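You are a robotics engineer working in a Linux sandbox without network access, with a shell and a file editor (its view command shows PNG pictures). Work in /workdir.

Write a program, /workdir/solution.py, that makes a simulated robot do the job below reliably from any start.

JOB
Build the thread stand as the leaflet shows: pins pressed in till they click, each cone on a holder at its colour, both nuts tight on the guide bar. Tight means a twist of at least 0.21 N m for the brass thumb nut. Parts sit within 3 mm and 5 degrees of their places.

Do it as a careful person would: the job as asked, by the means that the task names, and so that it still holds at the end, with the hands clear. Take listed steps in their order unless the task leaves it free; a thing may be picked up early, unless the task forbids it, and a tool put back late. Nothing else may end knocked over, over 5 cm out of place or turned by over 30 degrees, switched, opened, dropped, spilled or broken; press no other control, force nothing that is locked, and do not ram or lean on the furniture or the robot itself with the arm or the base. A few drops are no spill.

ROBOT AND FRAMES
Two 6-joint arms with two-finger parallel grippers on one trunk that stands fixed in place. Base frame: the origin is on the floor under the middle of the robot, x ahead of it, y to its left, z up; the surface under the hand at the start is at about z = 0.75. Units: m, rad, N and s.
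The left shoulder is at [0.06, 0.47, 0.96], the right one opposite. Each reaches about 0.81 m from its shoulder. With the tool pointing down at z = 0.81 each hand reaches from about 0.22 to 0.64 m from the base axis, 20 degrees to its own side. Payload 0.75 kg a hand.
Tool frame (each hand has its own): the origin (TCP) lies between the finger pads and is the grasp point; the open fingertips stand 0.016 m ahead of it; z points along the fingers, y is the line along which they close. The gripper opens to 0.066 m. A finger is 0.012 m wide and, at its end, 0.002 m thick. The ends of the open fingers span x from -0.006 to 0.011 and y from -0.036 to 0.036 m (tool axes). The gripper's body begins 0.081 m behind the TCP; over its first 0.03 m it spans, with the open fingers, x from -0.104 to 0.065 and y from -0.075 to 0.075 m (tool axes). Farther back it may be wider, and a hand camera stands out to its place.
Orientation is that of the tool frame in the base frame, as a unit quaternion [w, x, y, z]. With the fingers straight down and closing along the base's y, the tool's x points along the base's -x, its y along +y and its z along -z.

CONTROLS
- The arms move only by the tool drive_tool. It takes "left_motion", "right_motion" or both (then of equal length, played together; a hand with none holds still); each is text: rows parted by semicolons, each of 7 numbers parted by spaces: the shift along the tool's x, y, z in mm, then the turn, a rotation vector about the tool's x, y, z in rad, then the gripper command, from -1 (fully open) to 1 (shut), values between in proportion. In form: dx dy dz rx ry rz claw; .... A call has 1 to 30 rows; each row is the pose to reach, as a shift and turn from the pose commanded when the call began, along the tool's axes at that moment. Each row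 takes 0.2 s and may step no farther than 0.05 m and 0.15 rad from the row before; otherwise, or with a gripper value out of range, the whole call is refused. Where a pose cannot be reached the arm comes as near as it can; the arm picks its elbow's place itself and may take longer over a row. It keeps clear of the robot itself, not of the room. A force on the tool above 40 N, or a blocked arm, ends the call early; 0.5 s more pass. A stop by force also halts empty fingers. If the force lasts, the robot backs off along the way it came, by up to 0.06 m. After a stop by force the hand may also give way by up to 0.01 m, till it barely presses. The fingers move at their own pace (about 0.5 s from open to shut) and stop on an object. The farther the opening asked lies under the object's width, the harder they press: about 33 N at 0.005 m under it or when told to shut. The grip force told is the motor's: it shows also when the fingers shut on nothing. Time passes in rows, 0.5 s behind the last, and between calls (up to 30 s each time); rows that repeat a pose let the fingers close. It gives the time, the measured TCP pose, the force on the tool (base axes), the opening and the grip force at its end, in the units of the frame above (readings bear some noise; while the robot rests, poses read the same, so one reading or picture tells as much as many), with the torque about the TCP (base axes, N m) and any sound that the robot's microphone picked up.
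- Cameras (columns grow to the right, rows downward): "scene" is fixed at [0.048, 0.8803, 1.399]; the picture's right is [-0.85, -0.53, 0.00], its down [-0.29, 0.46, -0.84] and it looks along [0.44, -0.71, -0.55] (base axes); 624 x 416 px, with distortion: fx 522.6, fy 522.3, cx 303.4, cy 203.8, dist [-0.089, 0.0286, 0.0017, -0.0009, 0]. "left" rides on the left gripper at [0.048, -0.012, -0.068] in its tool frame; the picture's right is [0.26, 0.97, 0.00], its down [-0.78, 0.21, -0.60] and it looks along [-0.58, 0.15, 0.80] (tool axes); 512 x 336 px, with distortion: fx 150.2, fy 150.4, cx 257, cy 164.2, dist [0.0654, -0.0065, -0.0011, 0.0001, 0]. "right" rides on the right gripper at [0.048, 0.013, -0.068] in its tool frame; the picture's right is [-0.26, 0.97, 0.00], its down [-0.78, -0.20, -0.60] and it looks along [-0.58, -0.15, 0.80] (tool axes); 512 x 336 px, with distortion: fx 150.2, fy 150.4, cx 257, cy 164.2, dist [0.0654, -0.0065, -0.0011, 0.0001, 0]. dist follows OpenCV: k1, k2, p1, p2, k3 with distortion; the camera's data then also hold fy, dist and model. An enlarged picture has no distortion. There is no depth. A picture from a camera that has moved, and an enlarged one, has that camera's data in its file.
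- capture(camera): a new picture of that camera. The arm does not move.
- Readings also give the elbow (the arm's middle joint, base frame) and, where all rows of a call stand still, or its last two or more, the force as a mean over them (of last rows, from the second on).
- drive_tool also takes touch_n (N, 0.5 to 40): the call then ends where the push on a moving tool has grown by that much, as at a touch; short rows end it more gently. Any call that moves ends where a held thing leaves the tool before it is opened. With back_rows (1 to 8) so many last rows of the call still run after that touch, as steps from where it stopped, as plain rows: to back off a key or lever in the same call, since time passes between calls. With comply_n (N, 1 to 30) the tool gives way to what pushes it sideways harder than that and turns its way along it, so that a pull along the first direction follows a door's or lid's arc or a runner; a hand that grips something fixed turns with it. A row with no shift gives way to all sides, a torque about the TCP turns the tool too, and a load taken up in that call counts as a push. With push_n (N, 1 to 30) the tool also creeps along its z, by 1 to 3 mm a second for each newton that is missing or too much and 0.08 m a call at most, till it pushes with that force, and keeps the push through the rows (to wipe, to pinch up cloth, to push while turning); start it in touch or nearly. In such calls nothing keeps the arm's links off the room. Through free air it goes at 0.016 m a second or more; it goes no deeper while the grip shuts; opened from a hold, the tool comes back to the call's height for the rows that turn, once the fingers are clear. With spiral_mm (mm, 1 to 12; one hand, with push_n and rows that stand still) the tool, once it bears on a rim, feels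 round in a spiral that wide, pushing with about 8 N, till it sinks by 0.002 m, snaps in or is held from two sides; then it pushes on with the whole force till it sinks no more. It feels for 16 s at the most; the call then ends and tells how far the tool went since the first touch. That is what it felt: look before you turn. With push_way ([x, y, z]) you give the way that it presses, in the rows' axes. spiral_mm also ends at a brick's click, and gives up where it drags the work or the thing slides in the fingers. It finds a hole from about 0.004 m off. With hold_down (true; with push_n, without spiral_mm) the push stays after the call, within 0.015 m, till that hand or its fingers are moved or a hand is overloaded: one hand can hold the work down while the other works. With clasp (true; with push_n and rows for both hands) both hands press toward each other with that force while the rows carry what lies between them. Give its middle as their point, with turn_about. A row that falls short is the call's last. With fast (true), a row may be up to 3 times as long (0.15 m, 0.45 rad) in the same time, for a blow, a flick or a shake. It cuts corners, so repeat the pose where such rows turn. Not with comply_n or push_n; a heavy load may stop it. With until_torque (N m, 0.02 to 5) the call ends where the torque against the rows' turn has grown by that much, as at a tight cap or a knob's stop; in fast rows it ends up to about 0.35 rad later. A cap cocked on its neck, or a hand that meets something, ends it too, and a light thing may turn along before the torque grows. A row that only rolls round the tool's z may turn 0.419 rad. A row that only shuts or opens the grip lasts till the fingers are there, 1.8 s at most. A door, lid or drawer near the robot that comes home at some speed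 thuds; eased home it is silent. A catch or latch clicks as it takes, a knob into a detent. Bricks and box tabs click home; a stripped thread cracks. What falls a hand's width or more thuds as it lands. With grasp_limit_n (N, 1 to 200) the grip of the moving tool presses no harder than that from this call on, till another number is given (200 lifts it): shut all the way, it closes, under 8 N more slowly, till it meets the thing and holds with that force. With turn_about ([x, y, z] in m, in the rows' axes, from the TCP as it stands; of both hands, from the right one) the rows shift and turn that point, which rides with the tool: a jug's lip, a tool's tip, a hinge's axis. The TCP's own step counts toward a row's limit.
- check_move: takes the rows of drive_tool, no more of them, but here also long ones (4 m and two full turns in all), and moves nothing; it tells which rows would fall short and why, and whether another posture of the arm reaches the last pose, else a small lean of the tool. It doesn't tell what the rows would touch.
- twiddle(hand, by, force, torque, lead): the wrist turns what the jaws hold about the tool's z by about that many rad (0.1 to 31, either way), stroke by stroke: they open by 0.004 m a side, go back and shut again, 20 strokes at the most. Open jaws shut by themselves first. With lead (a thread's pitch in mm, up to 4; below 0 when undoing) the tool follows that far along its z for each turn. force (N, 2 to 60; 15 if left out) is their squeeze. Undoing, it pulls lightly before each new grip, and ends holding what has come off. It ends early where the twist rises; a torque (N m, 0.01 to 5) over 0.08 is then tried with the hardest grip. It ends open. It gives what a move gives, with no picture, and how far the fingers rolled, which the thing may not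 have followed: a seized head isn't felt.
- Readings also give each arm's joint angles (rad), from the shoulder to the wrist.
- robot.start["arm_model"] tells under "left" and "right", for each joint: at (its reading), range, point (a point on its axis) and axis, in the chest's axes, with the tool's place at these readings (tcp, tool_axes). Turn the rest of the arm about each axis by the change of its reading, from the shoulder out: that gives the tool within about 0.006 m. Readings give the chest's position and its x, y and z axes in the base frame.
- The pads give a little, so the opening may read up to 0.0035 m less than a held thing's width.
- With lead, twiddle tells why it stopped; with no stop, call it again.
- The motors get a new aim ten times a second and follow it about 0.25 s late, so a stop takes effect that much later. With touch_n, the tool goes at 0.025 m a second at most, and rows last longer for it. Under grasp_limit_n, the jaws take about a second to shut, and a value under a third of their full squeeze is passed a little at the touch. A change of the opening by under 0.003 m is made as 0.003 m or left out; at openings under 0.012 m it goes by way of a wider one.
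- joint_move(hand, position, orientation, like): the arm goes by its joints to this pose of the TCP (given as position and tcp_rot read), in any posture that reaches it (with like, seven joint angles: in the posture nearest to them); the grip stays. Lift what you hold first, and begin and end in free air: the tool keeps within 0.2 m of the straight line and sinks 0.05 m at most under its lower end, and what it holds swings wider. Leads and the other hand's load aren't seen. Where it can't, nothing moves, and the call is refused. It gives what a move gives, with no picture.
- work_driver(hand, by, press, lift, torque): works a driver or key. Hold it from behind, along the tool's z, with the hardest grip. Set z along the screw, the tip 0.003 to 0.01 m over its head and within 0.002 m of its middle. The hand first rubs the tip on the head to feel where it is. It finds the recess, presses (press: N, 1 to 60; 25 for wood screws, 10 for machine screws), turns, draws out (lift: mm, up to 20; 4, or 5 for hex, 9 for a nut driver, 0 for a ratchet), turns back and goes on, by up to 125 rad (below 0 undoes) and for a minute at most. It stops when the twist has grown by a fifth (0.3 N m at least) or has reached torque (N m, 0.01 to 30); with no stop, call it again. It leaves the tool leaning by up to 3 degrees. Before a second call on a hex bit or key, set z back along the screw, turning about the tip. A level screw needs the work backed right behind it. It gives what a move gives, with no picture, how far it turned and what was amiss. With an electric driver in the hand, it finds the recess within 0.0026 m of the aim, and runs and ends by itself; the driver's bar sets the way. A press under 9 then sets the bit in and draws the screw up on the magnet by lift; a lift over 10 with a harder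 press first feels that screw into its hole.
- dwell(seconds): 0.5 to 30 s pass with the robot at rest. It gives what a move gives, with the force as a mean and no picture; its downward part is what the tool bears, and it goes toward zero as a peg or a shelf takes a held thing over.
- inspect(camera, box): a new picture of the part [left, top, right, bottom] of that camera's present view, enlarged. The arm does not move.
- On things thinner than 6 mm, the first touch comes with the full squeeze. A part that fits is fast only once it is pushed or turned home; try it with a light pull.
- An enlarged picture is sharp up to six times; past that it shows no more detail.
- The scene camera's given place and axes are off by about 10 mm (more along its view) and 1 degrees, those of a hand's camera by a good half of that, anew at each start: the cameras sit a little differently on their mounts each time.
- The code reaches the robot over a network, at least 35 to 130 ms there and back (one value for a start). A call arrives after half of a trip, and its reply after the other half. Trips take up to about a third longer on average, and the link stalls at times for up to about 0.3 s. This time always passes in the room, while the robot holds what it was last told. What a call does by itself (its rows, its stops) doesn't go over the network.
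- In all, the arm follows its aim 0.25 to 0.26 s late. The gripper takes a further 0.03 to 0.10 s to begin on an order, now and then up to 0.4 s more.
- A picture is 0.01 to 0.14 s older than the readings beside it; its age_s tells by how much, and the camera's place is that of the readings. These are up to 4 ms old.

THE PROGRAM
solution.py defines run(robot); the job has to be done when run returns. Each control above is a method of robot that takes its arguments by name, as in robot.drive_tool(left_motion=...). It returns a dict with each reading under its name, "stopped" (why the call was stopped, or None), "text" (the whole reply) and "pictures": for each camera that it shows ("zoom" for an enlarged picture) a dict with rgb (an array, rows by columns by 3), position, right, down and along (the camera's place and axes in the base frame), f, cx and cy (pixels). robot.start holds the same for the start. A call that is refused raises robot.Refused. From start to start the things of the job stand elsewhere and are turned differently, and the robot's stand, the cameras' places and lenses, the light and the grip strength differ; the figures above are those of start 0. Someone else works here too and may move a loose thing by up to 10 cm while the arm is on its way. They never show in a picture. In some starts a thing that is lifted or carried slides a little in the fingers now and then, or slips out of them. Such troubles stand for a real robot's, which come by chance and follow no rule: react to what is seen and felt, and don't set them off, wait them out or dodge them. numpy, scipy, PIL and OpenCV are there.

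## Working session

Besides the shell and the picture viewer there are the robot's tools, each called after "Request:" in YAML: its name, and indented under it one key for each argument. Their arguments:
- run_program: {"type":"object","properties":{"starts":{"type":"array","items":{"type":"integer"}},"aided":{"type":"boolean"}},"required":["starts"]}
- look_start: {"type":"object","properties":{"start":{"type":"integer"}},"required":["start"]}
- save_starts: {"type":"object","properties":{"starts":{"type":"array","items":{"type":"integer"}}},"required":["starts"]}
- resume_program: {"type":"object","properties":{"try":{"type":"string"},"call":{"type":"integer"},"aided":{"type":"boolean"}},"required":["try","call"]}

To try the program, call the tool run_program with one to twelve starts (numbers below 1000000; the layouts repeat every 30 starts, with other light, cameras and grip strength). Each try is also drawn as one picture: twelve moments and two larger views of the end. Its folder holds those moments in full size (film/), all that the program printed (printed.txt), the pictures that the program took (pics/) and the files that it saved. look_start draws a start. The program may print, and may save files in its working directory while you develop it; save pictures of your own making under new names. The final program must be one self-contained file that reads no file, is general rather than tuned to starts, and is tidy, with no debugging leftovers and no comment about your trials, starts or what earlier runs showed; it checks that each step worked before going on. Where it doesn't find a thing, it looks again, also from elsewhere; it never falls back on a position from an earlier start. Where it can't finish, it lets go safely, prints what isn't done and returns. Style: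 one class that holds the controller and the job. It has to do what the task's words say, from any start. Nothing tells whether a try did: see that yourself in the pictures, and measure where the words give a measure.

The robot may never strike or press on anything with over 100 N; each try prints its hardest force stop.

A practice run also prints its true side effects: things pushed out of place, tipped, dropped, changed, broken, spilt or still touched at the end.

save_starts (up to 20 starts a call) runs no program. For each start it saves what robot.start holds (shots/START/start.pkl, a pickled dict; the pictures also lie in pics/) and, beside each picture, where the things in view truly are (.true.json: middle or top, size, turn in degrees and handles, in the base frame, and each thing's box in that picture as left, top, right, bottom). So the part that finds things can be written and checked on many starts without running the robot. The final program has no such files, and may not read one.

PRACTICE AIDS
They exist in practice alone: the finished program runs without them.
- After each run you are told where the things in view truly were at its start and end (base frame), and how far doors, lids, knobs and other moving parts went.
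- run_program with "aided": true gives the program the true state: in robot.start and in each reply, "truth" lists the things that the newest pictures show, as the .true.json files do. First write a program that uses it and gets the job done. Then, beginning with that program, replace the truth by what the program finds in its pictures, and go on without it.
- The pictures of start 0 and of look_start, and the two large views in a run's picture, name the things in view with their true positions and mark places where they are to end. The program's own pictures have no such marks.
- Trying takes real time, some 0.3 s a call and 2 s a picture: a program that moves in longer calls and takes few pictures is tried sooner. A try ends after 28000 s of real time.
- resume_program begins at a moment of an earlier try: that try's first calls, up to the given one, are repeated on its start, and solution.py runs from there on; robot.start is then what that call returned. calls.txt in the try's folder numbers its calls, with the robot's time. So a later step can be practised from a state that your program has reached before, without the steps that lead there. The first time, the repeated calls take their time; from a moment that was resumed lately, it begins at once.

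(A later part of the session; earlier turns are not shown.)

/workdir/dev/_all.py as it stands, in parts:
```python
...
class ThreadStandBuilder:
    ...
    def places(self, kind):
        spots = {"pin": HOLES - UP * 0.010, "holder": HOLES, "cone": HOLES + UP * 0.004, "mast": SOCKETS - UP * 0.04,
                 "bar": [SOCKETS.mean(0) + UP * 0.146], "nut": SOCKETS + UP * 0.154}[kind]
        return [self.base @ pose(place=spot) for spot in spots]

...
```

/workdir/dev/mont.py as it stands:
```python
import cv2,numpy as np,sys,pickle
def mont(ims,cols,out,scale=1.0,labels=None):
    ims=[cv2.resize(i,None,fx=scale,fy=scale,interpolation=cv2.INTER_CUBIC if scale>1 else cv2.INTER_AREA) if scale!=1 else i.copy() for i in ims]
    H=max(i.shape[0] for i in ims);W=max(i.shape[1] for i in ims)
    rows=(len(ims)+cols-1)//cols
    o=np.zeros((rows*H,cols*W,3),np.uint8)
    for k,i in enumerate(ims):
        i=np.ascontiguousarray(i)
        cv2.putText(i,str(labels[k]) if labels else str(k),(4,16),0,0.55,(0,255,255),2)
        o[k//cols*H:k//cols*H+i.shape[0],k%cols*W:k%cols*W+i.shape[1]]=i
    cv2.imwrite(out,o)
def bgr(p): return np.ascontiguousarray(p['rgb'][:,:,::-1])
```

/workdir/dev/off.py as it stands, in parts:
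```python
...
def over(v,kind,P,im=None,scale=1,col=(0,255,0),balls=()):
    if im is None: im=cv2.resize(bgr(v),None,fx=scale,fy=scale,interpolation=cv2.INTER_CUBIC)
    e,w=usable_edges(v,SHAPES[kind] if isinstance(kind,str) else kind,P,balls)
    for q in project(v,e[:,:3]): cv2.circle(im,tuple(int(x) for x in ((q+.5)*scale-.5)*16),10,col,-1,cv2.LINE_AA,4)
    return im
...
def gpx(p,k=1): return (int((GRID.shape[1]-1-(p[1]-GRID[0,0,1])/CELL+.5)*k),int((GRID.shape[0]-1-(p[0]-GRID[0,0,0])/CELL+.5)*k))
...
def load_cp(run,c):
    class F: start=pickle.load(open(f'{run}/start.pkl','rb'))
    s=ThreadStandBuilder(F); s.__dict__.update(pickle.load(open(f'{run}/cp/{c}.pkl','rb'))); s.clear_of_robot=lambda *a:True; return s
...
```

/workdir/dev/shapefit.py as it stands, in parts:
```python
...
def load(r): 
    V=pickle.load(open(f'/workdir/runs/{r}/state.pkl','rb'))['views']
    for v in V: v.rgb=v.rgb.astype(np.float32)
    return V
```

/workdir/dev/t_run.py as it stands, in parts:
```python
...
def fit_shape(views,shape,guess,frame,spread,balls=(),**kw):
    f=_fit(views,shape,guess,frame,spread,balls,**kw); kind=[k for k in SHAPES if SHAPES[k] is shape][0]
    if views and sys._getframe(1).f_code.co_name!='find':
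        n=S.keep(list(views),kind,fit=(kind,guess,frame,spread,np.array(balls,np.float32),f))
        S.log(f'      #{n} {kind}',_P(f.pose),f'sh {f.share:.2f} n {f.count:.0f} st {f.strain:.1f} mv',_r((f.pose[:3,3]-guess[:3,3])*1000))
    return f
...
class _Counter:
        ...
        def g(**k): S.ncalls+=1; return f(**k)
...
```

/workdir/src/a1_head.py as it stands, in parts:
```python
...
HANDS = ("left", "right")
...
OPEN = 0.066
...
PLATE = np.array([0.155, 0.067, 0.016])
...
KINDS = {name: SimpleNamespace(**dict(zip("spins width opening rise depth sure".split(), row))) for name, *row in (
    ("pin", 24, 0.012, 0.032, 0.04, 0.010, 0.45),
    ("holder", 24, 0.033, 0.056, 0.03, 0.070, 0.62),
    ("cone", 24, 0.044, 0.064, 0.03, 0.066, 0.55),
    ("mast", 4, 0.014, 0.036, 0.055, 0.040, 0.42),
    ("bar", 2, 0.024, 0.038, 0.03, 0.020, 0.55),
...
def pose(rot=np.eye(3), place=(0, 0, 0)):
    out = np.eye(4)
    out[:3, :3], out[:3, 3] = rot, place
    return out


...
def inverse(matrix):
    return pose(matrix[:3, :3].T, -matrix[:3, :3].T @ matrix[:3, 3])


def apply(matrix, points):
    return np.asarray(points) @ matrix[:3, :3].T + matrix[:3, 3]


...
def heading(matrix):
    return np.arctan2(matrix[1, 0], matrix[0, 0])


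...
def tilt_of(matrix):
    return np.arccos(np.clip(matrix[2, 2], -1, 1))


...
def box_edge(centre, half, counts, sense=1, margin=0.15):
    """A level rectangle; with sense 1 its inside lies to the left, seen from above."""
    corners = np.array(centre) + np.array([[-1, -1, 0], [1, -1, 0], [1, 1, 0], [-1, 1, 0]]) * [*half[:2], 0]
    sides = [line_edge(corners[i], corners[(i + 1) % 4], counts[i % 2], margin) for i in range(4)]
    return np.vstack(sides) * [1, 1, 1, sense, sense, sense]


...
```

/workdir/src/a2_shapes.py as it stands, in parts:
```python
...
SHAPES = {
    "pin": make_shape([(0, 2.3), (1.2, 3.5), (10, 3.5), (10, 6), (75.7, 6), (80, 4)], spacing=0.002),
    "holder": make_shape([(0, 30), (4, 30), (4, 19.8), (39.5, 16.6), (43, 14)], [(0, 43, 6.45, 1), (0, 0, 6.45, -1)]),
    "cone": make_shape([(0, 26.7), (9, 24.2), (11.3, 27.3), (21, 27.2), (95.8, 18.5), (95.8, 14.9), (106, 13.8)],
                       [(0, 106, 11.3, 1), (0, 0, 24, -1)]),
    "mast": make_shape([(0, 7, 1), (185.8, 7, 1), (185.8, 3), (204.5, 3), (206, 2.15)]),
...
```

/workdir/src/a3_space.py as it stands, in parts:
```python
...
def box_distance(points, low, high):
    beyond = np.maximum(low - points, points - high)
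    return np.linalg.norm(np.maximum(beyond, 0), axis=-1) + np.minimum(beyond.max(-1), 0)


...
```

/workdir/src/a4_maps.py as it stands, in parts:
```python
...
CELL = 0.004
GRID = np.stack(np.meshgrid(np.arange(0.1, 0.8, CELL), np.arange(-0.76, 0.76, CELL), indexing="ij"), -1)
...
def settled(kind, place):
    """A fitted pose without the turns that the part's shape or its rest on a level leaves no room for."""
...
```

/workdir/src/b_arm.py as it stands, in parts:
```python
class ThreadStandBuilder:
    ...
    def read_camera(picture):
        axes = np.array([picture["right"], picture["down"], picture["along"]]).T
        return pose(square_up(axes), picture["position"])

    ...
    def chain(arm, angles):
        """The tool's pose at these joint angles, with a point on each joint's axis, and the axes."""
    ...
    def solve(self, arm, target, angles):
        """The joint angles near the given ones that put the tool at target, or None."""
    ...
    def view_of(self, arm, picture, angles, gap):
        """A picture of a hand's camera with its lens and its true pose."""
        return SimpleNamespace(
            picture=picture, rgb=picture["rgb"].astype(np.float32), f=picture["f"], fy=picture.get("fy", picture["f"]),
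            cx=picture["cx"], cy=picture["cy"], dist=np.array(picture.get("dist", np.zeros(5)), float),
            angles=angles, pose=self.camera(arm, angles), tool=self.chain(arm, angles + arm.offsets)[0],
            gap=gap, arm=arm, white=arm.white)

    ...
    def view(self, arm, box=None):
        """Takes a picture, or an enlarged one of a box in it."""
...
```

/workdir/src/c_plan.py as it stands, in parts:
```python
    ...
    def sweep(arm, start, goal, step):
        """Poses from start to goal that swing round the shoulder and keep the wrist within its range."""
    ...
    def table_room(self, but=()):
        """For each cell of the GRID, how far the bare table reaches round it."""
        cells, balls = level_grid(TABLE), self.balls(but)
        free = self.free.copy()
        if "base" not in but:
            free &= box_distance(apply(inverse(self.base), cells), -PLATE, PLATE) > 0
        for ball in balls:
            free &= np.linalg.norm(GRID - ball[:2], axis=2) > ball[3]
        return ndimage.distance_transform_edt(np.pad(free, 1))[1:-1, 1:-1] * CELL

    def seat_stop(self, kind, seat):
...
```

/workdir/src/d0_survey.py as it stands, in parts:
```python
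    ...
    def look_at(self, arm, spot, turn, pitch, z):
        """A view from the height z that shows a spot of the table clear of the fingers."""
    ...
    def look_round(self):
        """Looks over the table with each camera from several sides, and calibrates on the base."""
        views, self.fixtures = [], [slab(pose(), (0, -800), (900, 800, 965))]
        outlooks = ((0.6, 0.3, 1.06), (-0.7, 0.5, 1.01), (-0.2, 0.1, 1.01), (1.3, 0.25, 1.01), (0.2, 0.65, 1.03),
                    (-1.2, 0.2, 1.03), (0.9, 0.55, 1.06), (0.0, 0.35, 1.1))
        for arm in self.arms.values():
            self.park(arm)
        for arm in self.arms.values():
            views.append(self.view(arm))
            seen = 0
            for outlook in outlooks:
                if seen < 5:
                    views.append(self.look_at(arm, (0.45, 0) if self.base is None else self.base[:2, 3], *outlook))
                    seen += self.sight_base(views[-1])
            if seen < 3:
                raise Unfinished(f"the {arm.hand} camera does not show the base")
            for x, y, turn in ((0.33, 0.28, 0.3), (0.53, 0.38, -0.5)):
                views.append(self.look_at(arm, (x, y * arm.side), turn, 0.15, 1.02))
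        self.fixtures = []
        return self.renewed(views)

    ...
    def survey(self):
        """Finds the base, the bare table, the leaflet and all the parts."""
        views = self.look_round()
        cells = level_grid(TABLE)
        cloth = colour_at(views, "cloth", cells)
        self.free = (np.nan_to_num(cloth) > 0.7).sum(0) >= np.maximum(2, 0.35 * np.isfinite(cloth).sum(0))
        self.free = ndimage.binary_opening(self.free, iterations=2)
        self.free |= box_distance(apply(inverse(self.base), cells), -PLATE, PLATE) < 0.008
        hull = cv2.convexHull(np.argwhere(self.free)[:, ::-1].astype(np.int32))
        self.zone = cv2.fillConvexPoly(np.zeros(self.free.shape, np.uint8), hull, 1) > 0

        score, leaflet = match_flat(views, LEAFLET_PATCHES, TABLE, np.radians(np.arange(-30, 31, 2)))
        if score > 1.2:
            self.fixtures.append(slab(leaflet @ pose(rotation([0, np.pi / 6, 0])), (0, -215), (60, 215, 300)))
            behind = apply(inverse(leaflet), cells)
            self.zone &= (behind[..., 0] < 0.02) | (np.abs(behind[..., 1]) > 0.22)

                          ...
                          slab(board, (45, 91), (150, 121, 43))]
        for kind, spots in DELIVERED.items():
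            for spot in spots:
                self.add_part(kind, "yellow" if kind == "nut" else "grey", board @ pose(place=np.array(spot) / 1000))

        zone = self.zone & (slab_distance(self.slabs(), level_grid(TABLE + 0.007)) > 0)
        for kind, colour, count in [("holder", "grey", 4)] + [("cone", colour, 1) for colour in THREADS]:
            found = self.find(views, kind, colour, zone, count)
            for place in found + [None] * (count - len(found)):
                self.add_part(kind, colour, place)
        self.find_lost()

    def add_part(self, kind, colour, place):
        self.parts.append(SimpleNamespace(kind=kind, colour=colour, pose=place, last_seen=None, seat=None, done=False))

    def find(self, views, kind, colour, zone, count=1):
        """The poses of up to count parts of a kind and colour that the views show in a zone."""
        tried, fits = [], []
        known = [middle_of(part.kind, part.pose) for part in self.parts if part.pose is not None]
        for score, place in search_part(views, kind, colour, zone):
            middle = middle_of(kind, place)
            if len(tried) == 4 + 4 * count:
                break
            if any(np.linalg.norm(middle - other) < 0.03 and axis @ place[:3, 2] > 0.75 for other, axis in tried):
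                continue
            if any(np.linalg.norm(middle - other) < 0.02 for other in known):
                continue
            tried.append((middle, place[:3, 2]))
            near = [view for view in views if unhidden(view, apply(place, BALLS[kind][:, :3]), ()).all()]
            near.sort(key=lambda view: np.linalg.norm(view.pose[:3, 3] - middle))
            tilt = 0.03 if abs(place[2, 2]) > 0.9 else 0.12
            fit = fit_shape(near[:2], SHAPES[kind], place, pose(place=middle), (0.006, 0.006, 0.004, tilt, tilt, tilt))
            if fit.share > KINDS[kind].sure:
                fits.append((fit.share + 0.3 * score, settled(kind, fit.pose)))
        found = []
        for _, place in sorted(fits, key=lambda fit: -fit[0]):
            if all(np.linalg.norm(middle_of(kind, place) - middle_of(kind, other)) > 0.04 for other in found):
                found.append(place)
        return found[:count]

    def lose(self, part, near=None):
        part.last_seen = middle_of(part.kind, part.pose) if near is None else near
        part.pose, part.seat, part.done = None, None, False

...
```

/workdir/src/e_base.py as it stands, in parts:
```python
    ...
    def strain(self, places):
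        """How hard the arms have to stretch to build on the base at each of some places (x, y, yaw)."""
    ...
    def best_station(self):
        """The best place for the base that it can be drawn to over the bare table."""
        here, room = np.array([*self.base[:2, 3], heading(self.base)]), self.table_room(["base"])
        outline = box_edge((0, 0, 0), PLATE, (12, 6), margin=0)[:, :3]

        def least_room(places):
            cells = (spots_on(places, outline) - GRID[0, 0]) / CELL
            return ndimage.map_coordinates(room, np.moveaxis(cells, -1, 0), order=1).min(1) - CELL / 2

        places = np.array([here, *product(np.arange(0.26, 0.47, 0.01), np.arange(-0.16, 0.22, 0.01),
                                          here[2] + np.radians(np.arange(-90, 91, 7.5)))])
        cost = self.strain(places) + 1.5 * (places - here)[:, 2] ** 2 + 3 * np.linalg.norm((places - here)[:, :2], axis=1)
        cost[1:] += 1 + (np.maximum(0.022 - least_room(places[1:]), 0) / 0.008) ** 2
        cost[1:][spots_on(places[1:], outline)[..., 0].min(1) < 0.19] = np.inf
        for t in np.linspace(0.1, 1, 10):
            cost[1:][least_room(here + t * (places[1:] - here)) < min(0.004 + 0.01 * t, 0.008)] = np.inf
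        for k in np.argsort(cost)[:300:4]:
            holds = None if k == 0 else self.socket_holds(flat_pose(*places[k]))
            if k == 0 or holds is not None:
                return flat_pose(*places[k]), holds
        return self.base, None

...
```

View /workdir/shots/18/pics/000_scene.png

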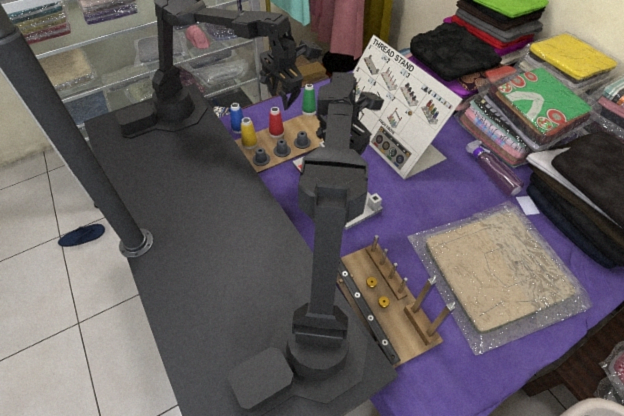

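```bash
cd /workdir; cat runs/037_start18/printed.txt | tail -3; awk '{print $2,$3,$4}' runs/037_start18/calls.txt | head -5; tail -3 runs/037_start18/calls.txt | cut -c1-200; grep -c 'capture\|inspect' runs/037_start18/calls.txt; sed -n 205,345p runs/037_start18/log.txt | cut -c1-150
```

```text
<run_path>.Unfinished: a holder is out of reach

done {'pin': 4, 'holder': np.int64(3), 'cone': 0, 'mast': 0, 'bar': 0, 'nut': 0} wall 630 cpu 33 sim 473.7
3.4 s drive_tool
6.2 s drive_tool
6.2 s capture
9.6 s drive_tool
9.7 s capture
351 473.7 s drive_tool
352 473.7 s capture
353 473.8 s inspect
131
250 c168       #69 pin [374.8 -156.1 774.8] ax [-0.5 0.1] yaw 165 sh 0.97 n 62 st 0.4 mv [0.3 -0.1 0.4]
250 c168       #70 base n 68 sh 0.67 mv [0.0 -0.1 0.0 -0.0 -0.0 -0.0]
253 c169    peck -0.8 err [1.0 1.0 0.8] [0.4 -0.1 0.1] F [-0 -0 8] gap 0.0106
253 c170       #71 pin [374.6 -155.4 766.8] ax [-0.4 0.0] yaw 165 sh 0.97 n 63 st 0.7 mv [-0.5 -0.2 -0.3]
253 c170       #72 base n 54 sh 0.59 mv [-0.4 -0.0 -0.0 0.0 0.0 0.0]
255 c171    peck -0.2 err [-1.2 -0.5 0.2] [0.1 0.2 -0.0] F [-2 -3 9] gap 0.0106
255 c172       #73 pin [371.6 -157.8 766.7] ax [0.6 0.7] yaw 165 sh 0.92 n 59 st 0.9 mv [-0.2 -0.1 0.1]
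255 c172       #74 base n 51 sh 0.56 mv [0.1 0.3 0.0 0.0 -0.0 0.0]
258 c173    peck 0.1 err [-0.2 0.2 -0.1] [0.1 0.2 -0.1] F [0 -1 8] gap 0.0106
258 c174       #75 pin [373.3 -157.7 766.4] ax [0.8 2.4] yaw 165 sh 0.88 n 57 st 2.0 mv [-0.7 -1.7 0.1]
258 c174       #76 base n 54 sh 0.61 mv [0.1 0.0 0.0 -0.0 -0.0 0.0]
261 c175    peck 1.8 err [-1.3 -0.5 -1.8] [0.0 0.2 -0.3] F [-3 -1 5] gap 0.0106
261 c176       #77 pin [374.2 -156.3 764.8] ax [-0.8 0.5] yaw 165 sh 0.88 n 58 st 0.5 mv [1.0 -0.3 0.3]
261 c176       #78 base n 51 sh 0.56 mv [0.0 -0.2 -0.0 -0.0 0.0 -0.1]
264 c178   PUSH False err [2.6 0.5 1.9] [-0.3 -1.5 -0.2] F [2 2 17] gap 0.0108
265 c179     move err [-0.1 -0.1 0.0] [0.0 0.0 0.0] F [-1 -1 6] gap 0.0106
267 c180     grip [373.8 -154.5 815.6] F [0 -0 2] gap 0.0317
268 c181     move err [-0.1 -0.0 0.8] [-0.2 0.1 -0.2] F [0 1 -4] gap 0.0317
269 c182     grip [391.2 -165.7 859.2] F [2 1 -4] gap 0.0
270 c183     move err [-0.6 0.7 0.9] [0.1 -0.0 -0.1] F [7 4 -2] gap 0.0
270 c184       #79 base n 169 sh 0.81 mv [0.6 0.4 0.3 -0.4 -0.3 -0.1]
270 c185       #80 pin [374.9 -156.8 760.9] ax [1.4 1.3] yaw 165 sh 0.95 n 109 st 3.6 mv [0.1 -0.1 -2.4]
272 c186     move err [0.2 1.2 1.0] [0.1 0.0 0.2] F [-6 -3 3] gap 0.0
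272 c187     move err [0.6 0.5 1.3] [0.2 -0.2 -0.1] F [7 4 -2] gap 0.0
273 c188     move err [-0.3 -0.5 0.8] [-0.1 0.1 -0.1] F [-1 -1 6] gap 0.0
279 c191     move err [0.9 -0.1 -1.0] [-0.4 -0.2 -0.2] F [1 1 -3] gap 0.0
280 c192     move err [-1.5 -0.3 -1.0] [0.2 0.0 0.0] F [1 -0 2] gap 0.0
280 c193       #81 base n 170 sh 0.83 mv [-0.8 0.6 0.3 -0.4 -0.2 0.0]
280 c194       #82 pin [373.5 -156.3 757.6] ax [1.3 0.0] yaw 165 sh 0.73 n 84 st 2.9 mv [-1.0 0.6 -3.3]
281 c195     move err [-1.5 2.5 1.2] [0.5 -0.1 0.6] F [-7 -2 3] gap 0.0
282 c196     move err [-1.4 1.9 0.6] [0.0 0.1 0.2] F [0 2 4] gap 0.0
282 c197     move err [-2.4 1.3 0.0] [0.1 0.2 0.3] F [0 2 4] gap 0.0
288 c200     move err [1.8 -2.1 -0.5] [-0.3 -0.1 -0.2] F [0 -0 -4] gap 0.0
289 c201     move err [-0.3 -1.6 -1.1] [0.0 0.1 -0.1] F [1 -0 3] gap 0.0
289 c202       #83 base n 174 sh 0.84 mv [-0.1 0.7 0.2 -0.4 -0.3 0.0]
289 c203       #84 pin [375.2 -156.9 757.9] ax [1.0 -1.1] yaw 165 sh 0.73 n 85 st 2.2 mv [1.4 -0.9 0.4]
290 c204     move err [1.2 1.7 2.9] [0.1 0.1 -0.1] F [-6 -4 6] gap 0.0
291 c205     move err [1.4 1.8 2.7] [0.5 -0.1 -0.1] F [5 3 9] gap 0.0
292 c206     move err [1.2 1.4 2.5] [0.7 -0.2 -0.1] F [3 1 10] gap 0.0
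297 c209     move err [0.0 -1.2 -2.0] [-0.5 -0.0 0.2] F [1 1 -3] gap 0.0
297 c209 !! Setback a pin does not click
299 c210     grip [382.0 -163.6 882.8] F [1 1 -3] gap 0.0199
301 c211     move err [0.1 0.4 -1.3] [-0.4 -0.1 -0.2] F [1 0 -4] gap 0.0199
301 c211 ADVANCE pin 3
301 c211  LEG pin [375.2 -156.9 757.9] ax [1.0 -1.1] yaw 165 cost 3.2 right grasp 64 [44 10 1] to 3 [374.7 -156.6 756.3] ax [-0.3 0.4] yaw 165
306 c212     travel right [0.372 -0.164 0.896] [44 10 1] err [-0.9 -2.3 -2.8] [-0.6 -0.0 0.1] F [3 4 -1] gap 0.0319
306 c213       #85 base n 187 sh 0.94 mv [1.2 0.6 0.5 0.0 -0.1 0.2]
306 c214       #86 pin [376.0 -155.3 759.5] ax [2.5 -3.8] yaw 165 sh 0.93 n 111 st 4.7 mv [-0.5 1.1 1.4]
308 c215     move err [0.5 -1.1 -0.5] [-0.3 0.2 -0.0] F [2 -0 2] gap 0.0319
308 c216       #87 pin [376.2 -155.1 759.5] ax [2.6 -3.8] yaw 165 sh 0.96 n 124 st 0.3 mv [0.3 0.2 -0.0]
309 c217     move err [-0.9 -1.8 -1.2] [-0.1 0.1 0.0] F [1 0 2] gap 0.0319
310 c218     move err [0.1 -0.4 -1.0] [-0.1 -0.1 -0.1] F [-4 -4 1] gap 0.0319
312 c219     grip [379.3 -159.2 822.4] F [-4 -3 1] gap 0.0106
313 c220     move err [-7.9 -0.4 -16.1] [-1.5 1.3 0.5] F [3 6 -21] gap 0.0106
313 c221       #88 pin [369.8 -155.5 766.9] ax [0.8 -4.2] yaw 165 sh 0.94 n 56 st 2.4 mv [2.6 1.4 -0.6]
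314 c222     travel right [0.377 -0.156 0.844] [45 7 1] err [-1.0 0.5 2.6] [0.4 -0.1 0.2] F [-4 -2 -14] gap 0.0106
314 c223       #89 base n 75 sh 0.39 mv [-2.5 -1.4 2.9 1.0 0.3 -0.5]
314 c223       #90 base n 136 sh 0.87 mv [-1.8 0.4 21.4 -5.1 2.8 -0.4]
314 c224       #91 pin [374.9 -154.9 782.3] ax [-0.1 -1.1] yaw 165 sh 0.85 n 48 st 0.9 mv [-0.1 0.1 -0.7]
314 c224       #92 base n 3 sh 0.19 mv [-1.1 -0.1 -0.0 -0.0 -0.0 0.0]
315 c225     move err [1.5 0.3 5.2] [0.7 -0.3 -0.2] F [-4 -3 -13] gap 0.0106
315 c226       #93 pin [376.9 -153.0 798.9] ax [1.9 3.6] yaw 165 sh 0.87 n 48 st 1.0 mv [1.0 1.6 -0.6]
315 c226       #94 base n 0 sh 0.00 mv [0.0 -0.0 -0.0 0.0 0.0 0.0]
318 c227    peck 0.5 err [1.6 -2.1 -0.5] [0.3 -0.1 -0.2] F [0 1 -10] gap 0.0106
318 c228       #95 pin [377.2 -156.2 786.7] ax [1.6 3.3] yaw 165 sh 0.84 n 45 st 1.2 mv [1.3 1.2 -0.1]
318 c228       #96 base n 0 sh 0.00 mv [0.0 -0.0 -0.0 0.0 0.0 0.0]
321 c229    peck 0.5 err [3.7 -3.0 -0.5] [0.2 -0.2 -0.2] F [2 -0 -9] gap 0.0106
321 c230       #97 pin [377.9 -156.2 786.7] ax [1.6 3.6] yaw 165 sh 0.85 n 45 st 1.0 mv [1.2 1.8 -0.2]
321 c230       #98 base n 0 sh 0.00 mv [0.0 -0.0 -0.0 0.0 0.0 0.0]
324 c231    peck 0.7 err [2.5 -3.3 -0.7] [0.2 -0.2 -0.2] F [-0 0 -9] gap 0.0106
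324 c232       #99 pin [375.8 -156.7 786.2] ax [1.0 3.4] yaw 165 sh 0.78 n 40 st 1.4 mv [2.0 1.3 -0.5]
324 c232       #100 base n 0 sh 0.00 mv [0.0 -0.0 -0.0 0.0 0.0 0.0]
326 c233    peck -0.9 err [3.8 -3.3 0.9] [0.3 0.1 -0.4] F [-1 -1 -0] gap 0.0106
326 c234       #101 pin [375.2 -156.3 788.0] ax [1.9 3.8] yaw 164 sh 0.85 n 41 st 0.8 mv [1.2 0.9 -0.2]
326 c234       #102 base n 0 sh 0.00 mv [0.0 -0.0 -0.0 0.0 0.0 0.0]
329 c235    peck -8.8 err [7.9 -1.2 8.8] [1.0 -1.3 -0.6] F [0 0 2] gap 0.0106
329 c236       #103 pin [379.1 -153.8 795.5] ax [1.0 3.6] yaw 164 sh 0.83 n 40 st 0.6 mv [0.1 0.3 -0.5]
329 c236       #104 base n 0 sh 0.00 mv [0.0 -0.0 -0.0 0.0 0.0 0.0]
332 c237    peck -6.8 err [5.6 -1.2 6.8] [0.8 -0.8 -0.9] F [1 1 1] gap 0.0106
332 c238       #105 pin [372.4 -156.2 793.8] ax [2.0 4.1] yaw 164 sh 0.87 n 44 st 0.4 mv [-0.3 -0.2 -0.2]
332 c238       #106 base n 0 sh 0.00 mv [0.0 -0.0 -0.0 0.0 0.0 0.0]
335 c239    peck -8.4 err [6.6 -0.7 8.4] [1.2 -0.9 -0.5] F [1 0 2] gap 0.0106
335 c240       #107 pin [374.1 -155.4 795.3] ax [1.5 3.6] yaw 164 sh 0.88 n 43 st 0.5 mv [0.4 0.0 -0.3]
335 c240       #108 base n 0 sh 0.00 mv [0.0 -0.0 -0.0 0.0 0.0 0.0]
337 c241    peck -7.8 err [6.8 -0.5 7.8] [1.1 -0.8 -0.6] F [0 -0 2] gap 0.0106
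337 c242       #109 pin [372.8 -155.4 794.8] ax [1.6 3.6] yaw 164 sh 0.93 n 46 st 0.5 mv [0.2 0.3 -0.2]
337 c242       #110 base n 0 sh 0.00 mv [0.0 -0.0 -0.0 0.0 0.0 0.0]
340 c243    peck -8.5 err [6.8 -1.0 8.5] [0.8 -0.9 -0.7] F [0 1 2] gap 0.0106
340 c244       #111 pin [373.7 -156.2 795.5] ax [1.5 4.0] yaw 164 sh 0.95 n 48 st 0.5 mv [0.3 0.3 -0.3]
340 c244       #112 base n 0 sh 0.00 mv [0.0 -0.0 -0.0 0.0 0.0 0.0]
343 c245    peck -7.6 err [5.9 -0.3 7.6] [1.0 -0.9 -0.5] F [1 1 2] gap 0.0106
343 c246       #113 pin [369.7 -156.2 794.7] ax [2.1 4.1] yaw 164 sh 0.91 n 47 st 0.2 mv [-0.4 -0.2 -0.0]
343 c246       #114 base n 0 sh 0.00 mv [0.0 -0.0 -0.0 0.0 0.0 0.0]
346 c247    peck -8.5 err [6.2 -0.2 8.5] [1.0 -1.0 -0.2] F [2 0 2] gap 0.0106
346 c248       #115 pin [373.2 -155.8 795.5] ax [1.8 4.0] yaw 165 sh 0.85 n 43 st 0.7 mv [-0.0 0.7 -0.2]
346 c248       #116 base n 0 sh 0.00 mv [0.0 -0.0 -0.0 0.0 0.0 0.0]
348 c249    peck -7.7 err [6.8 -1.2 7.7] [1.0 -1.2 -0.6] F [1 1 1] gap 0.0106
348 c250       #117 pin [372.1 -158.8 794.8] ax [1.7 4.0] yaw 164 sh 0.89 n 46 st 0.6 mv [0.0 -0.6 -0.1]
348 c250       #118 base n 0 sh 0.00 mv [0.0 -0.0 -0.0 0.0 0.0 0.0]
351 c251    peck -8.4 err [6.5 -0.1 8.4] [1.0 -1.0 -0.8] F [-0 1 2] gap 0.0106
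351 c252       #119 pin [372.5 -153.9 795.7] ax [1.6 3.8] yaw 164 sh 0.91 n 46 st 0.3 mv [0.2 -0.0 0.1]
351 c252       #120 base n 0 sh 0.00 mv [0.0 -0.0 -0.0 0.0 0.0 0.0]
354 c253    peck -7.7 err [6.0 -1.0 7.7] [0.9 -0.8 -0.2] F [1 0 2] gap 0.0106
354 c254       #121 pin [370.8 -157.1 794.8] ax [2.1 4.1] yaw 164 sh 0.90 n 46 st 0.5 mv [-0.0 0.4 -0.0]
354 c254       #122 base n 0 sh 0.00 mv [0.0 -0.0 -0.0 0.0 0.0 0.0]
354 c254 !! Setback a pin does not find its hole
356 c255     move err [4.2 0.8 13.1] [1.3 -1.1 0.0] F [-0 1 -3] gap 0.0106
357 c256     travel right [0.379 -0.148 0.867] [45 -10 -1] err [0.8 -3.8 -0.9] [-0.4 0.1 -0.5] F [0 -1 2] gap 0.0106
357 c257       #123 base n 156 sh 0.99 mv [2.1 -1.7 -0.0 0.0 -0.2 0.2]
357 c258       #124 pin [374.8 -160.1 800.6] ax [2.9 5.5] yaw 164 sh 0.91 n 46 st 0.1 mv [-0.0 -0.2 0.1]
357 c258       #125 base n 19 sh 0.95 mv [-0.0 0.2 0.0 0.0 -0.0 0.1]
359 c259     move err [1.1 -3.2 0.6] [-0.4 0.0 -0.3] F [6 5 -2] gap 0.0106
359 c260       #126 pin [376.9 -162.7 773.5] ax [-0.3 0.2] yaw 165 sh 0.90 n 46 st 0.4 mv [0.2 -0.1 -0.0]
359 c260       #127 base n 6 sh 1.00 mv [-0.0 0.1 0.0 0.0 -0.0 0.0]
361 c261    peck 0.9 err [1.0 -1.0 -0.9] [0.2 0.1 0.0] F [-0 -0 11] gap 0.0106
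361 c262       #128 pin [375.4 -161.0 764.9] ax [0.9 0.9] yaw 165 sh 0.85 n 44 st 0.9 mv [-1.0 -1.4 -0.1]
361 c262       #129 base n 0 sh 0.00 mv [0.0 -0.0 0.0 0.0 0.0 0.0]
364 c263    peck 1.0 err [0.3 -3.1 -1.0] [-0.1 -0.0 -0.1] F [-2 -2 9] gap 0.0106
364 c264       #130 pin [375.8 -160.7 765.2] ax [0.2 0.3] yaw 165 sh 0.83 n 44 st 0.5 mv [-0.3 0.1 0.2]
364 c264       #131 base n 0 sh 0.00 mv [0.0 -0.0 0.0 0.0 0.0 0.0]
367 c265    peck 3.3 err [0.6 -1.4 -3.3] [0.1 -0.1 -0.1] F [-3 -3 6] gap 0.0106
367 c266       #132 pin [376.0 -158.8 762.2] ax [0.4 0.7] yaw 165 sh 0.92 n 49 st 0.8 mv [-0.4 -0.9 -0.5]
367 c266       #133 base n 0 sh 0.00 mv [0.0 -0.0 0.0 0.0 0.0 0.0]
370 c268   PUSH False err [2.0 1.3 3.7] [-0.3 0.1 -0.1] F [0 -0 14] gap 0.0106
371 c269     move err [0.0 0.2 -0.0] [-0.0 0.1 -0.0] F [-0 -1 4] gap 0.0106
372 c270     grip [379.0 -156.2 826.7] F [-2 -2 1] gap 0.0317
374 c271     move err [1.0 -0.2 0.7] [0.1 -0.5 -0.2] F [2 1 -4] gap 0.0317
375 c272     grip [380.4 -156.1 870.5] F [0 1 -3] gap 0.0
376 c273     move err [0.2 -2.1 -0.1] [0.2 -0.0 0.0] F [5 6 -1] gap 0.0
376 c274       #134 base n 170 sh 0.93 mv [-0.2 -0.7 0.1 -0.0 0.1 -0.1]
376 c275       #135 pin [376.3 -158.5 759.9] ax [0.7 0.6] yaw 165 sh 0.91 n 73 st 2.4 mv [1.0 1.0 -3.2]
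377 c276     move err [1.6 -0.8 0.6] [-0.2 -0.0 0.0] F [-4 -4 2] gap 0.0
378 c277     move err [1.1 0.5 0.6] [0.2 0.1 -0.4] F [5 4 0] gap 0.0
379 c278     move err [0.3 -0.5 0.5] [0.2 0.1 -0.1] F [5 4 -1] gap 0.0
383 c280    reply drive_tool ['heard: snap']
385 c281     move err [-0.6 0.6 1.0] [0.2 -0.1 0.2] F [1 0 -4] gap 0.0
385 c281 ADVANCE holder 3
385 c282  LEG holder [317.5 173.9 757.2] ax [0.0 0.0] yaw 0 cost 7.7 right grasp 34 [45 35 0] to 3 [375.4 -159.5 766.1] ax [0.1 0.0] yaw 105
388 c283     travel right [0.286 0.143 0.896] [45 35 0] err [1.4 2.6 0.7] [0.4 -0.1 -0.1] F [-1 -3 1] gap 0.0557
388 c285       #136 holder [314.9 174.1 759.4] ax [-0.2 -0.2] yaw 0 sh 0.97 n 172 st 0.9 mv [-2.7 0.2 2.2]
388 c285       #137 holder [314.8 174.1 759.4] ax [-0.3 -0.2] yaw -2 sh 0.98 n 174 st 0.8 mv [-2.7 0.2 2.2]
```

```bash
cd /workdir; ls runs/037_start18/pics | wc -l; ls runs/037_start18/cp; cat > dev/o1.py <<'E'
from off import *
s=load_cp('/workdir/runs/037_start18',33)
here=np.array([*s.base[:2,3],heading(s.base)])
print(s.strain(here[None]), s.arms['left'].points[1])
for x in (0.28,0.3,0.32,0.34,0.36):
    print(x,[round(s.strain(np.array([[x,y,here[2]]]))[0],1) for y in (-0.08,-0.04,0,0.04)])
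old=s.socket_holds
def sh(g):
    r=old(g); print('try',np.round(g[:2,3],3),round(np.degrees(heading(g))),r is not None); return r
s.socket_holds=sh
print(s.best_station()[0])
room=s.table_room(['base'])
im=np.dstack([s.free*255,np.clip(room*4000,0,255),s.zone*80]).astype(np.uint8)[::-1,::-1]
im=cv2.resize(im,None,fx=3,fy=3,interpolation=cv2.INTER_NEAREST)
for p in apply(s.base,box_edge((0,0,0),PLATE,(12,6),margin=0)[:,:3]): cv2.circle(im,gpx(p,3),2,(0,0,255),-1)
cv2.imwrite('/workdir/v/a.png',im)
E
cd dev; python3 o1.py
```

```text
268
117.pkl
151.pkl
211.pkl
281.pkl
306.pkl
33.pkl
330.pkl
353.pkl
76.pkl
[25.67344371] [0.0599 0.47   0.96  ]
0.28 [np.float64(7.4), np.float64(7.6), np.float64(13.5), np.float64(12.1)]
0.3 [np.float64(8.4), np.float64(9.1), np.float64(16.4), np.float64(14.4)]
0.32 [np.float64(10.3), np.float64(11.1), np.float64(19.3), np.float64(17.3)]
0.34 [np.float64(13.3), np.float64(13.9), np.float64(22.9), np.float64(21.2)]
0.36 [np.float64(17.7), np.float64(18.4), np.float64(27.3), np.float64(26.8)]
[[ 0.00369814  0.99999316  0.          0.38844468]
 [-0.99999316  0.00369814  0.         -0.04759669]
 [ 0.          0.          1.          0.75      ]
 [ 0.          0.          0.          1.        ]]
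```

View /workdir/v/a.png

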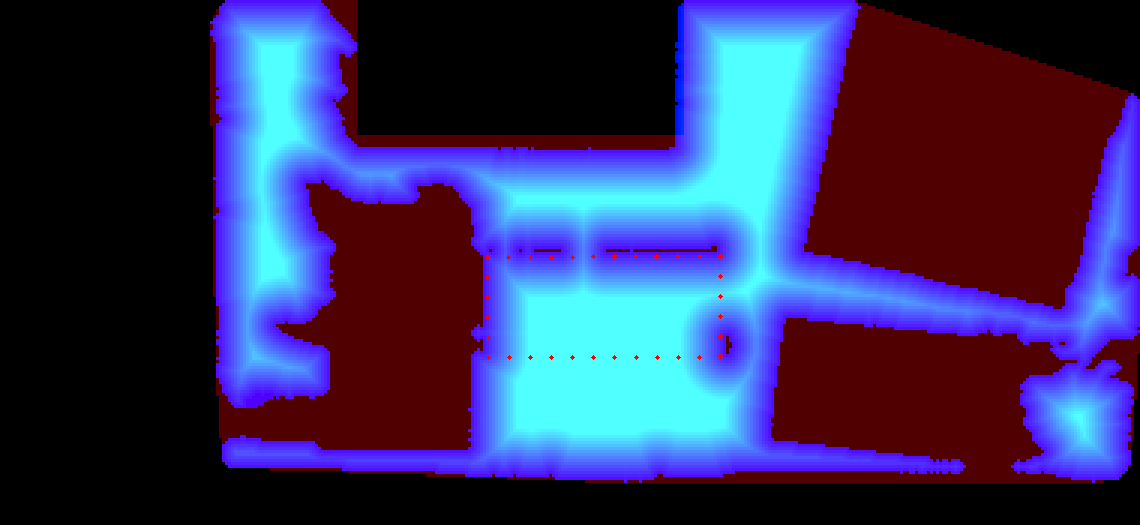

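```bash
cd /workdir; ls runs/037_start18/pics | head -40 | tr '\n' ' '; cat runs/037_start18/pics/$(ls runs/037_start18/pics | sed -n 7p); cat >> dev/off.py <<'E'
import json
def load_pics(run,s,count):
    views=[]; last={h:None for h in HANDS}
    for f in sorted(glob.glob(run+'/pics/*.json')):
        b=os.path.basename(f); n=int(b.split('_')[0]); hand=b.split('_')[1][:-5]
        if n==0 or hand not in HANDS: continue
        d=json.load(open(f)); d['rgb']=cv2.imread(f[:-4]+'png')[:,:,::-1].copy(); arm=s.arms[hand]
        T=s.read_camera(d)@inverse(arm.nominal_mount); a=arm.rest.copy() if last[hand] is None else last[hand]
        for t in s.sweep(arm,s.chain(arm,a)[0],T,0.05): a=s.solve(arm,t,a)
        a=s.solve(arm,T,a); last[hand]=a; views.append(s.view_of(arm,d,a,OPEN))
        if len(views)==count: break
    return views
E
cat > dev/o2.py <<'E'
from off import *
s=load_cp('/workdir/runs/037_start18',33); V=load_pics('/workdir/runs/037_start18',s,16)
ims=[]
for v in V[:8]:
    im=None
    for p in s.parts:
        if p.kind in('holder','cone'): im=over(v,p.kind,p.pose,im,1.3)
    ims.append(im)
cv2.imwrite('/workdir/v/a.png',np.vstack([np.hstack([ims[i] for i in r]) for r in ((0,2),(5,4),(6,7))]))
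E
cd dev; python3 o2.py
```

```text
000_left.json 000_left.png 000_right.json 000_right.png 000_scene.json 000_scene.png 004_left.json 004_left.png 006_left.json 006_left.png 009_left.json 009_left.png 011_left.json 011_left.png 014_left.json 014_left.png 016_left.json 016_left.png 019_left.json 019_left.png 021_left.json 021_left.png 022_right.json 022_right.png 026_right.json 026_right.png 028_right.json 028_right.png 031_right.json 031_right.png 033_right.json 033_right.png 036_right.json 036_right.png 038_right.json 038_right.png 041_right.json 041_right.png 044_right.json 044_right.png {"position": [0.3046, 0.4131, 1.1292], "right": [-0.1439, 0.9868, -0.074], "down": [0.5839, 0.145, 0.7988], "along": [0.7989, 0.0718, -0.597], "f": 150.2, "cx": 257.0, "cy": 164.2, "fy": 150.4, "dist": [0.0654, -0.0065, -0.0011, 0.0001, 0], "model": "radial", "age_s": 0.038}
```

View /workdir/v/a.png

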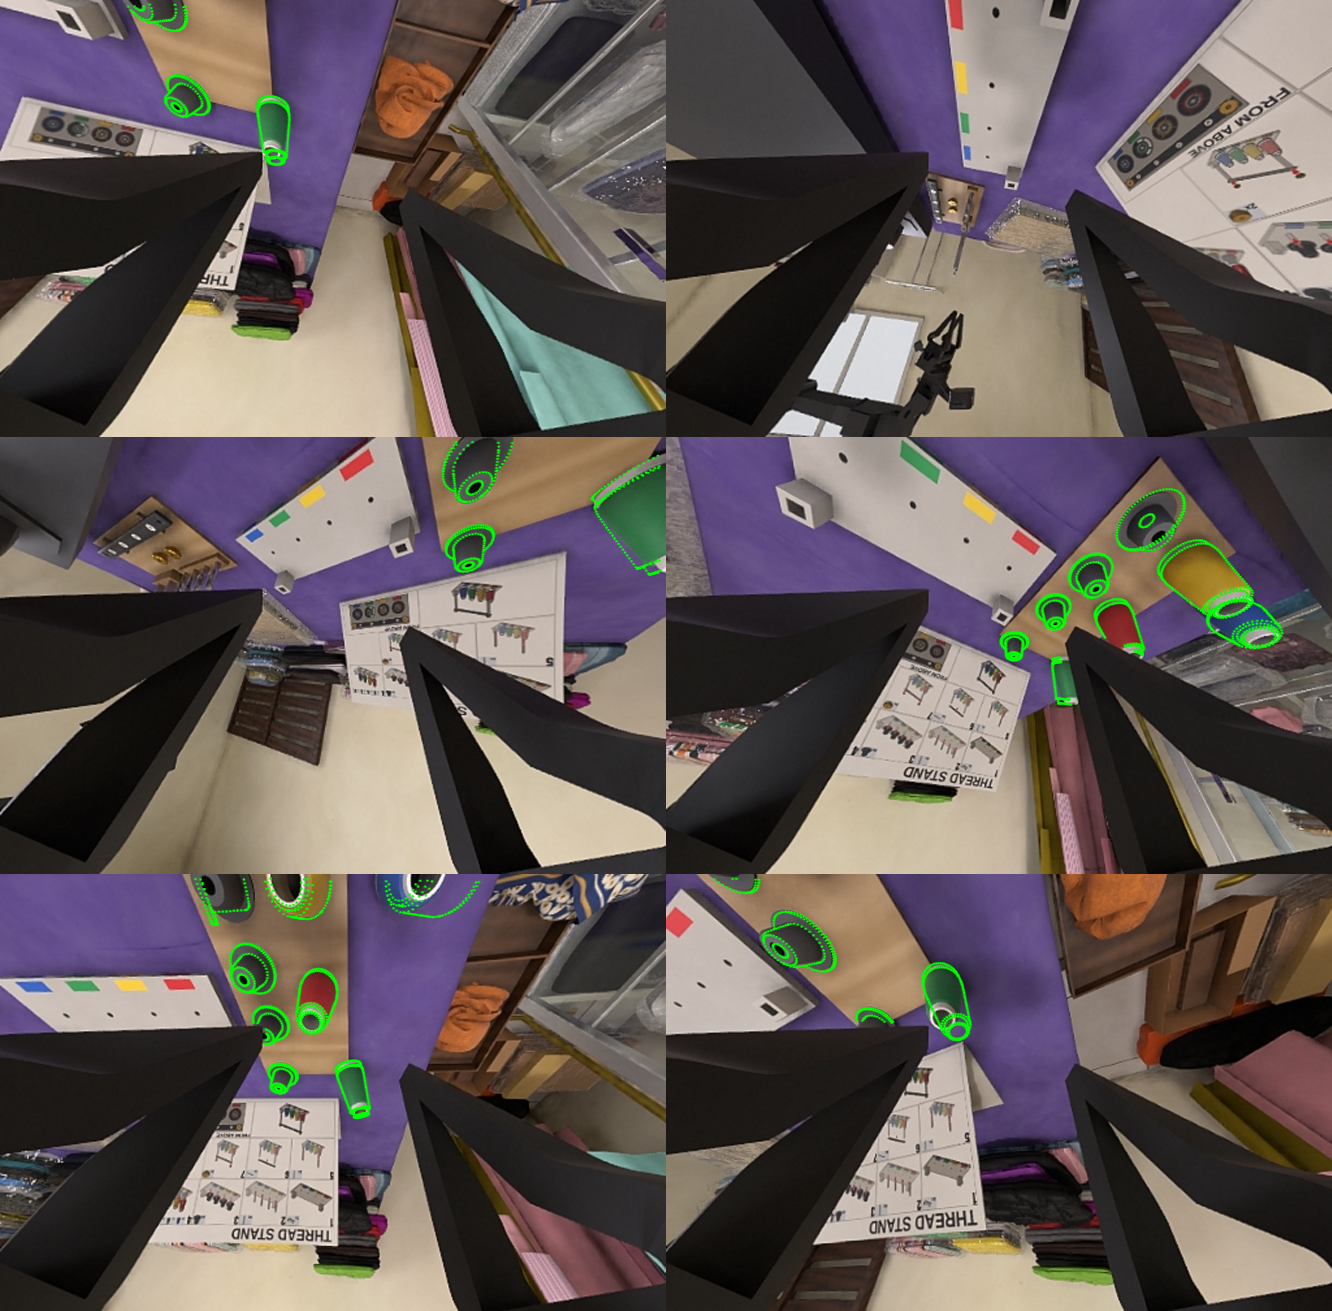

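```bash
cd /workdir; cp -r src old/src_0030; python3 - <<'E'
import re
def sub(f,a,b):
    s=open(f).read(); assert s.count(a)==1,(f,a,s.count(a)); open(f,'w').write(s.replace(a,b))
f='src/d0_survey.py'
sub(f,'''            for x, y, turn in ((0.33, 0.28, 0.3), (0.53, 0.38, -0.5)):
                views.append(self.look_at(arm, (x, y * arm.side), turn, 0.15, 1.02))
''','''            for x, y, turn in ((0.33, 0.3, 1.9), (0.5, 0.36, 0.4), (0.32, 0.3, -0.8))[arm.hand == "right":]:
                views.append(self.look_at(arm, (x, y * arm.side), turn, 0.1, 1.04))
''')
sub(f,'''        self.free |= box_distance(apply(inverse(self.base), cells), -PLATE, PLATE) < 0.008
''','''        from_base = box_distance(apply(inverse(self.base), cells), -PLATE, PLATE)
        self.free |= ndimage.binary_closing(self.free | (from_base < 0.004), iterations=4) & (from_base < 0.04)
''')
sub(f,'''            for place in found + [None] * (count - len(found)):
                self.add_part(kind, colour, place)
''','''            for place in found + [None] * (count - len(found)):
                self.add_part(kind, colour, place)
                if place is not None and tilt_of(place) > 0:
                    self.lose(self.parts[-1])
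''')
sub(f,'''            near.sort(key=lambda view: np.linalg.norm(view.pose[:3, 3] - middle))
            tilt = 0.03 if abs(place[2, 2]) > 0.9 else 0.12
            fit = fit_shape(near[:2], SHAPES[kind], place, pose(place=middle), (0.006, 0.006, 0.004, tilt, tilt, tilt))
            if fit.share > KINDS[kind].sure:
                fits.append((fit.share + 0.3 * score, settled(kind, fit.pose)))
''','''            near.sort(key=lambda view: np.linalg.norm(view.pose[:3, 3] - middle))
            for tilt in (0.02, 0.12)[int(abs(place[2, 2]) < 0.9):]:
                fit = fit_shape(near[:3], SHAPES[kind], place, pose(place=middle), (0.006, 0.006, 0.004, tilt, tilt, tilt))
                if fit.share > KINDS[kind].sure - 0.1 * (len(near) > 2):
                    fits.append((fit.share + 0.3 * score - 0.5 * tilt, settled(kind, fit.pose)))
                if fit.share > 0.8:
                    break
''')
f='src/c_plan.py'
sub(f,'''        """For each cell of the GRID, how far the bare table reaches round it."""''','''        """For each cell of the GRID, how far the bare table reaches round it; below zero where it is not bare."""''')
sub(f,'''        return ndimage.distance_transform_edt(np.pad(free, 1))[1:-1, 1:-1] * CELL
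''','''        free = np.pad(free, 1)
        return (ndimage.distance_transform_edt(free) - ndimage.distance_transform_edt(~free))[1:-1, 1:-1] * CELL
''')
f='src/e_base.py'
sub(f,'''.min(1) - CELL / 2
''','''.min(1) - CELL / 2
''')
sub(f,'''            cost[1:][least_room(here + t * (places[1:] - here)) < min(0.004 + 0.01 * t, 0.008)] = np.inf
''','''            wanted = min(least_room(here[None])[0] - 0.003 + 0.012 * t, 0.008)
            cost[1:][least_room(here + t * (places[1:] - here)) < wanted] = np.inf
''')
E
cat > dev/o1.py <<'E'
from off import *
import time
s=load_cp('/workdir/runs/037_start18',33); V=load_pics('/workdir/runs/037_start18',s,16)
s.parts=[]; s.fixtures=[]; s.look_round=lambda:V; s.find_lost=lambda:0
t=time.time(); s.survey(); print(time.time()-t)
for p in s.parts[9:]: print(p.kind,p.colour,None if p.pose is None else np.round(p.pose[:3,3],3),p.last_seen)
old=s.socket_holds
def sh(g):
    r=old(g); print('try',np.round(g[:2,3],3),round(np.degrees(heading(g))),r is not None); return r
s.socket_holds=sh
t=time.time(); print(s.best_station()[0],time.time()-t)
E
cd dev; python3 o1.py
```

```text
12.065049648284912
holder grey [0.318 0.174 0.758] None
holder grey [0.397 0.174 0.758] None
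holder grey [0.515 0.166 0.759] None
holder grey None [ 0.44927823 -0.40944251  0.77038831]
cone red [0.346 0.266 0.759] None
cone yellow [0.239 0.265 0.758] None
cone green None [0.51421786 0.31889542 0.80841467]
cone blue None [0.24492344 0.4095327  0.81079126]
try [ 0.27 -0.06] -90 True
[[ 0.00369814  0.99999316  0.          0.27      ]
 [-0.99999316  0.00369814  0.         -0.06      ]
 [ 0.          0.          1.          0.75      ]
 [ 0.          0.          0.          1.        ]] 0.8784599304199219
```

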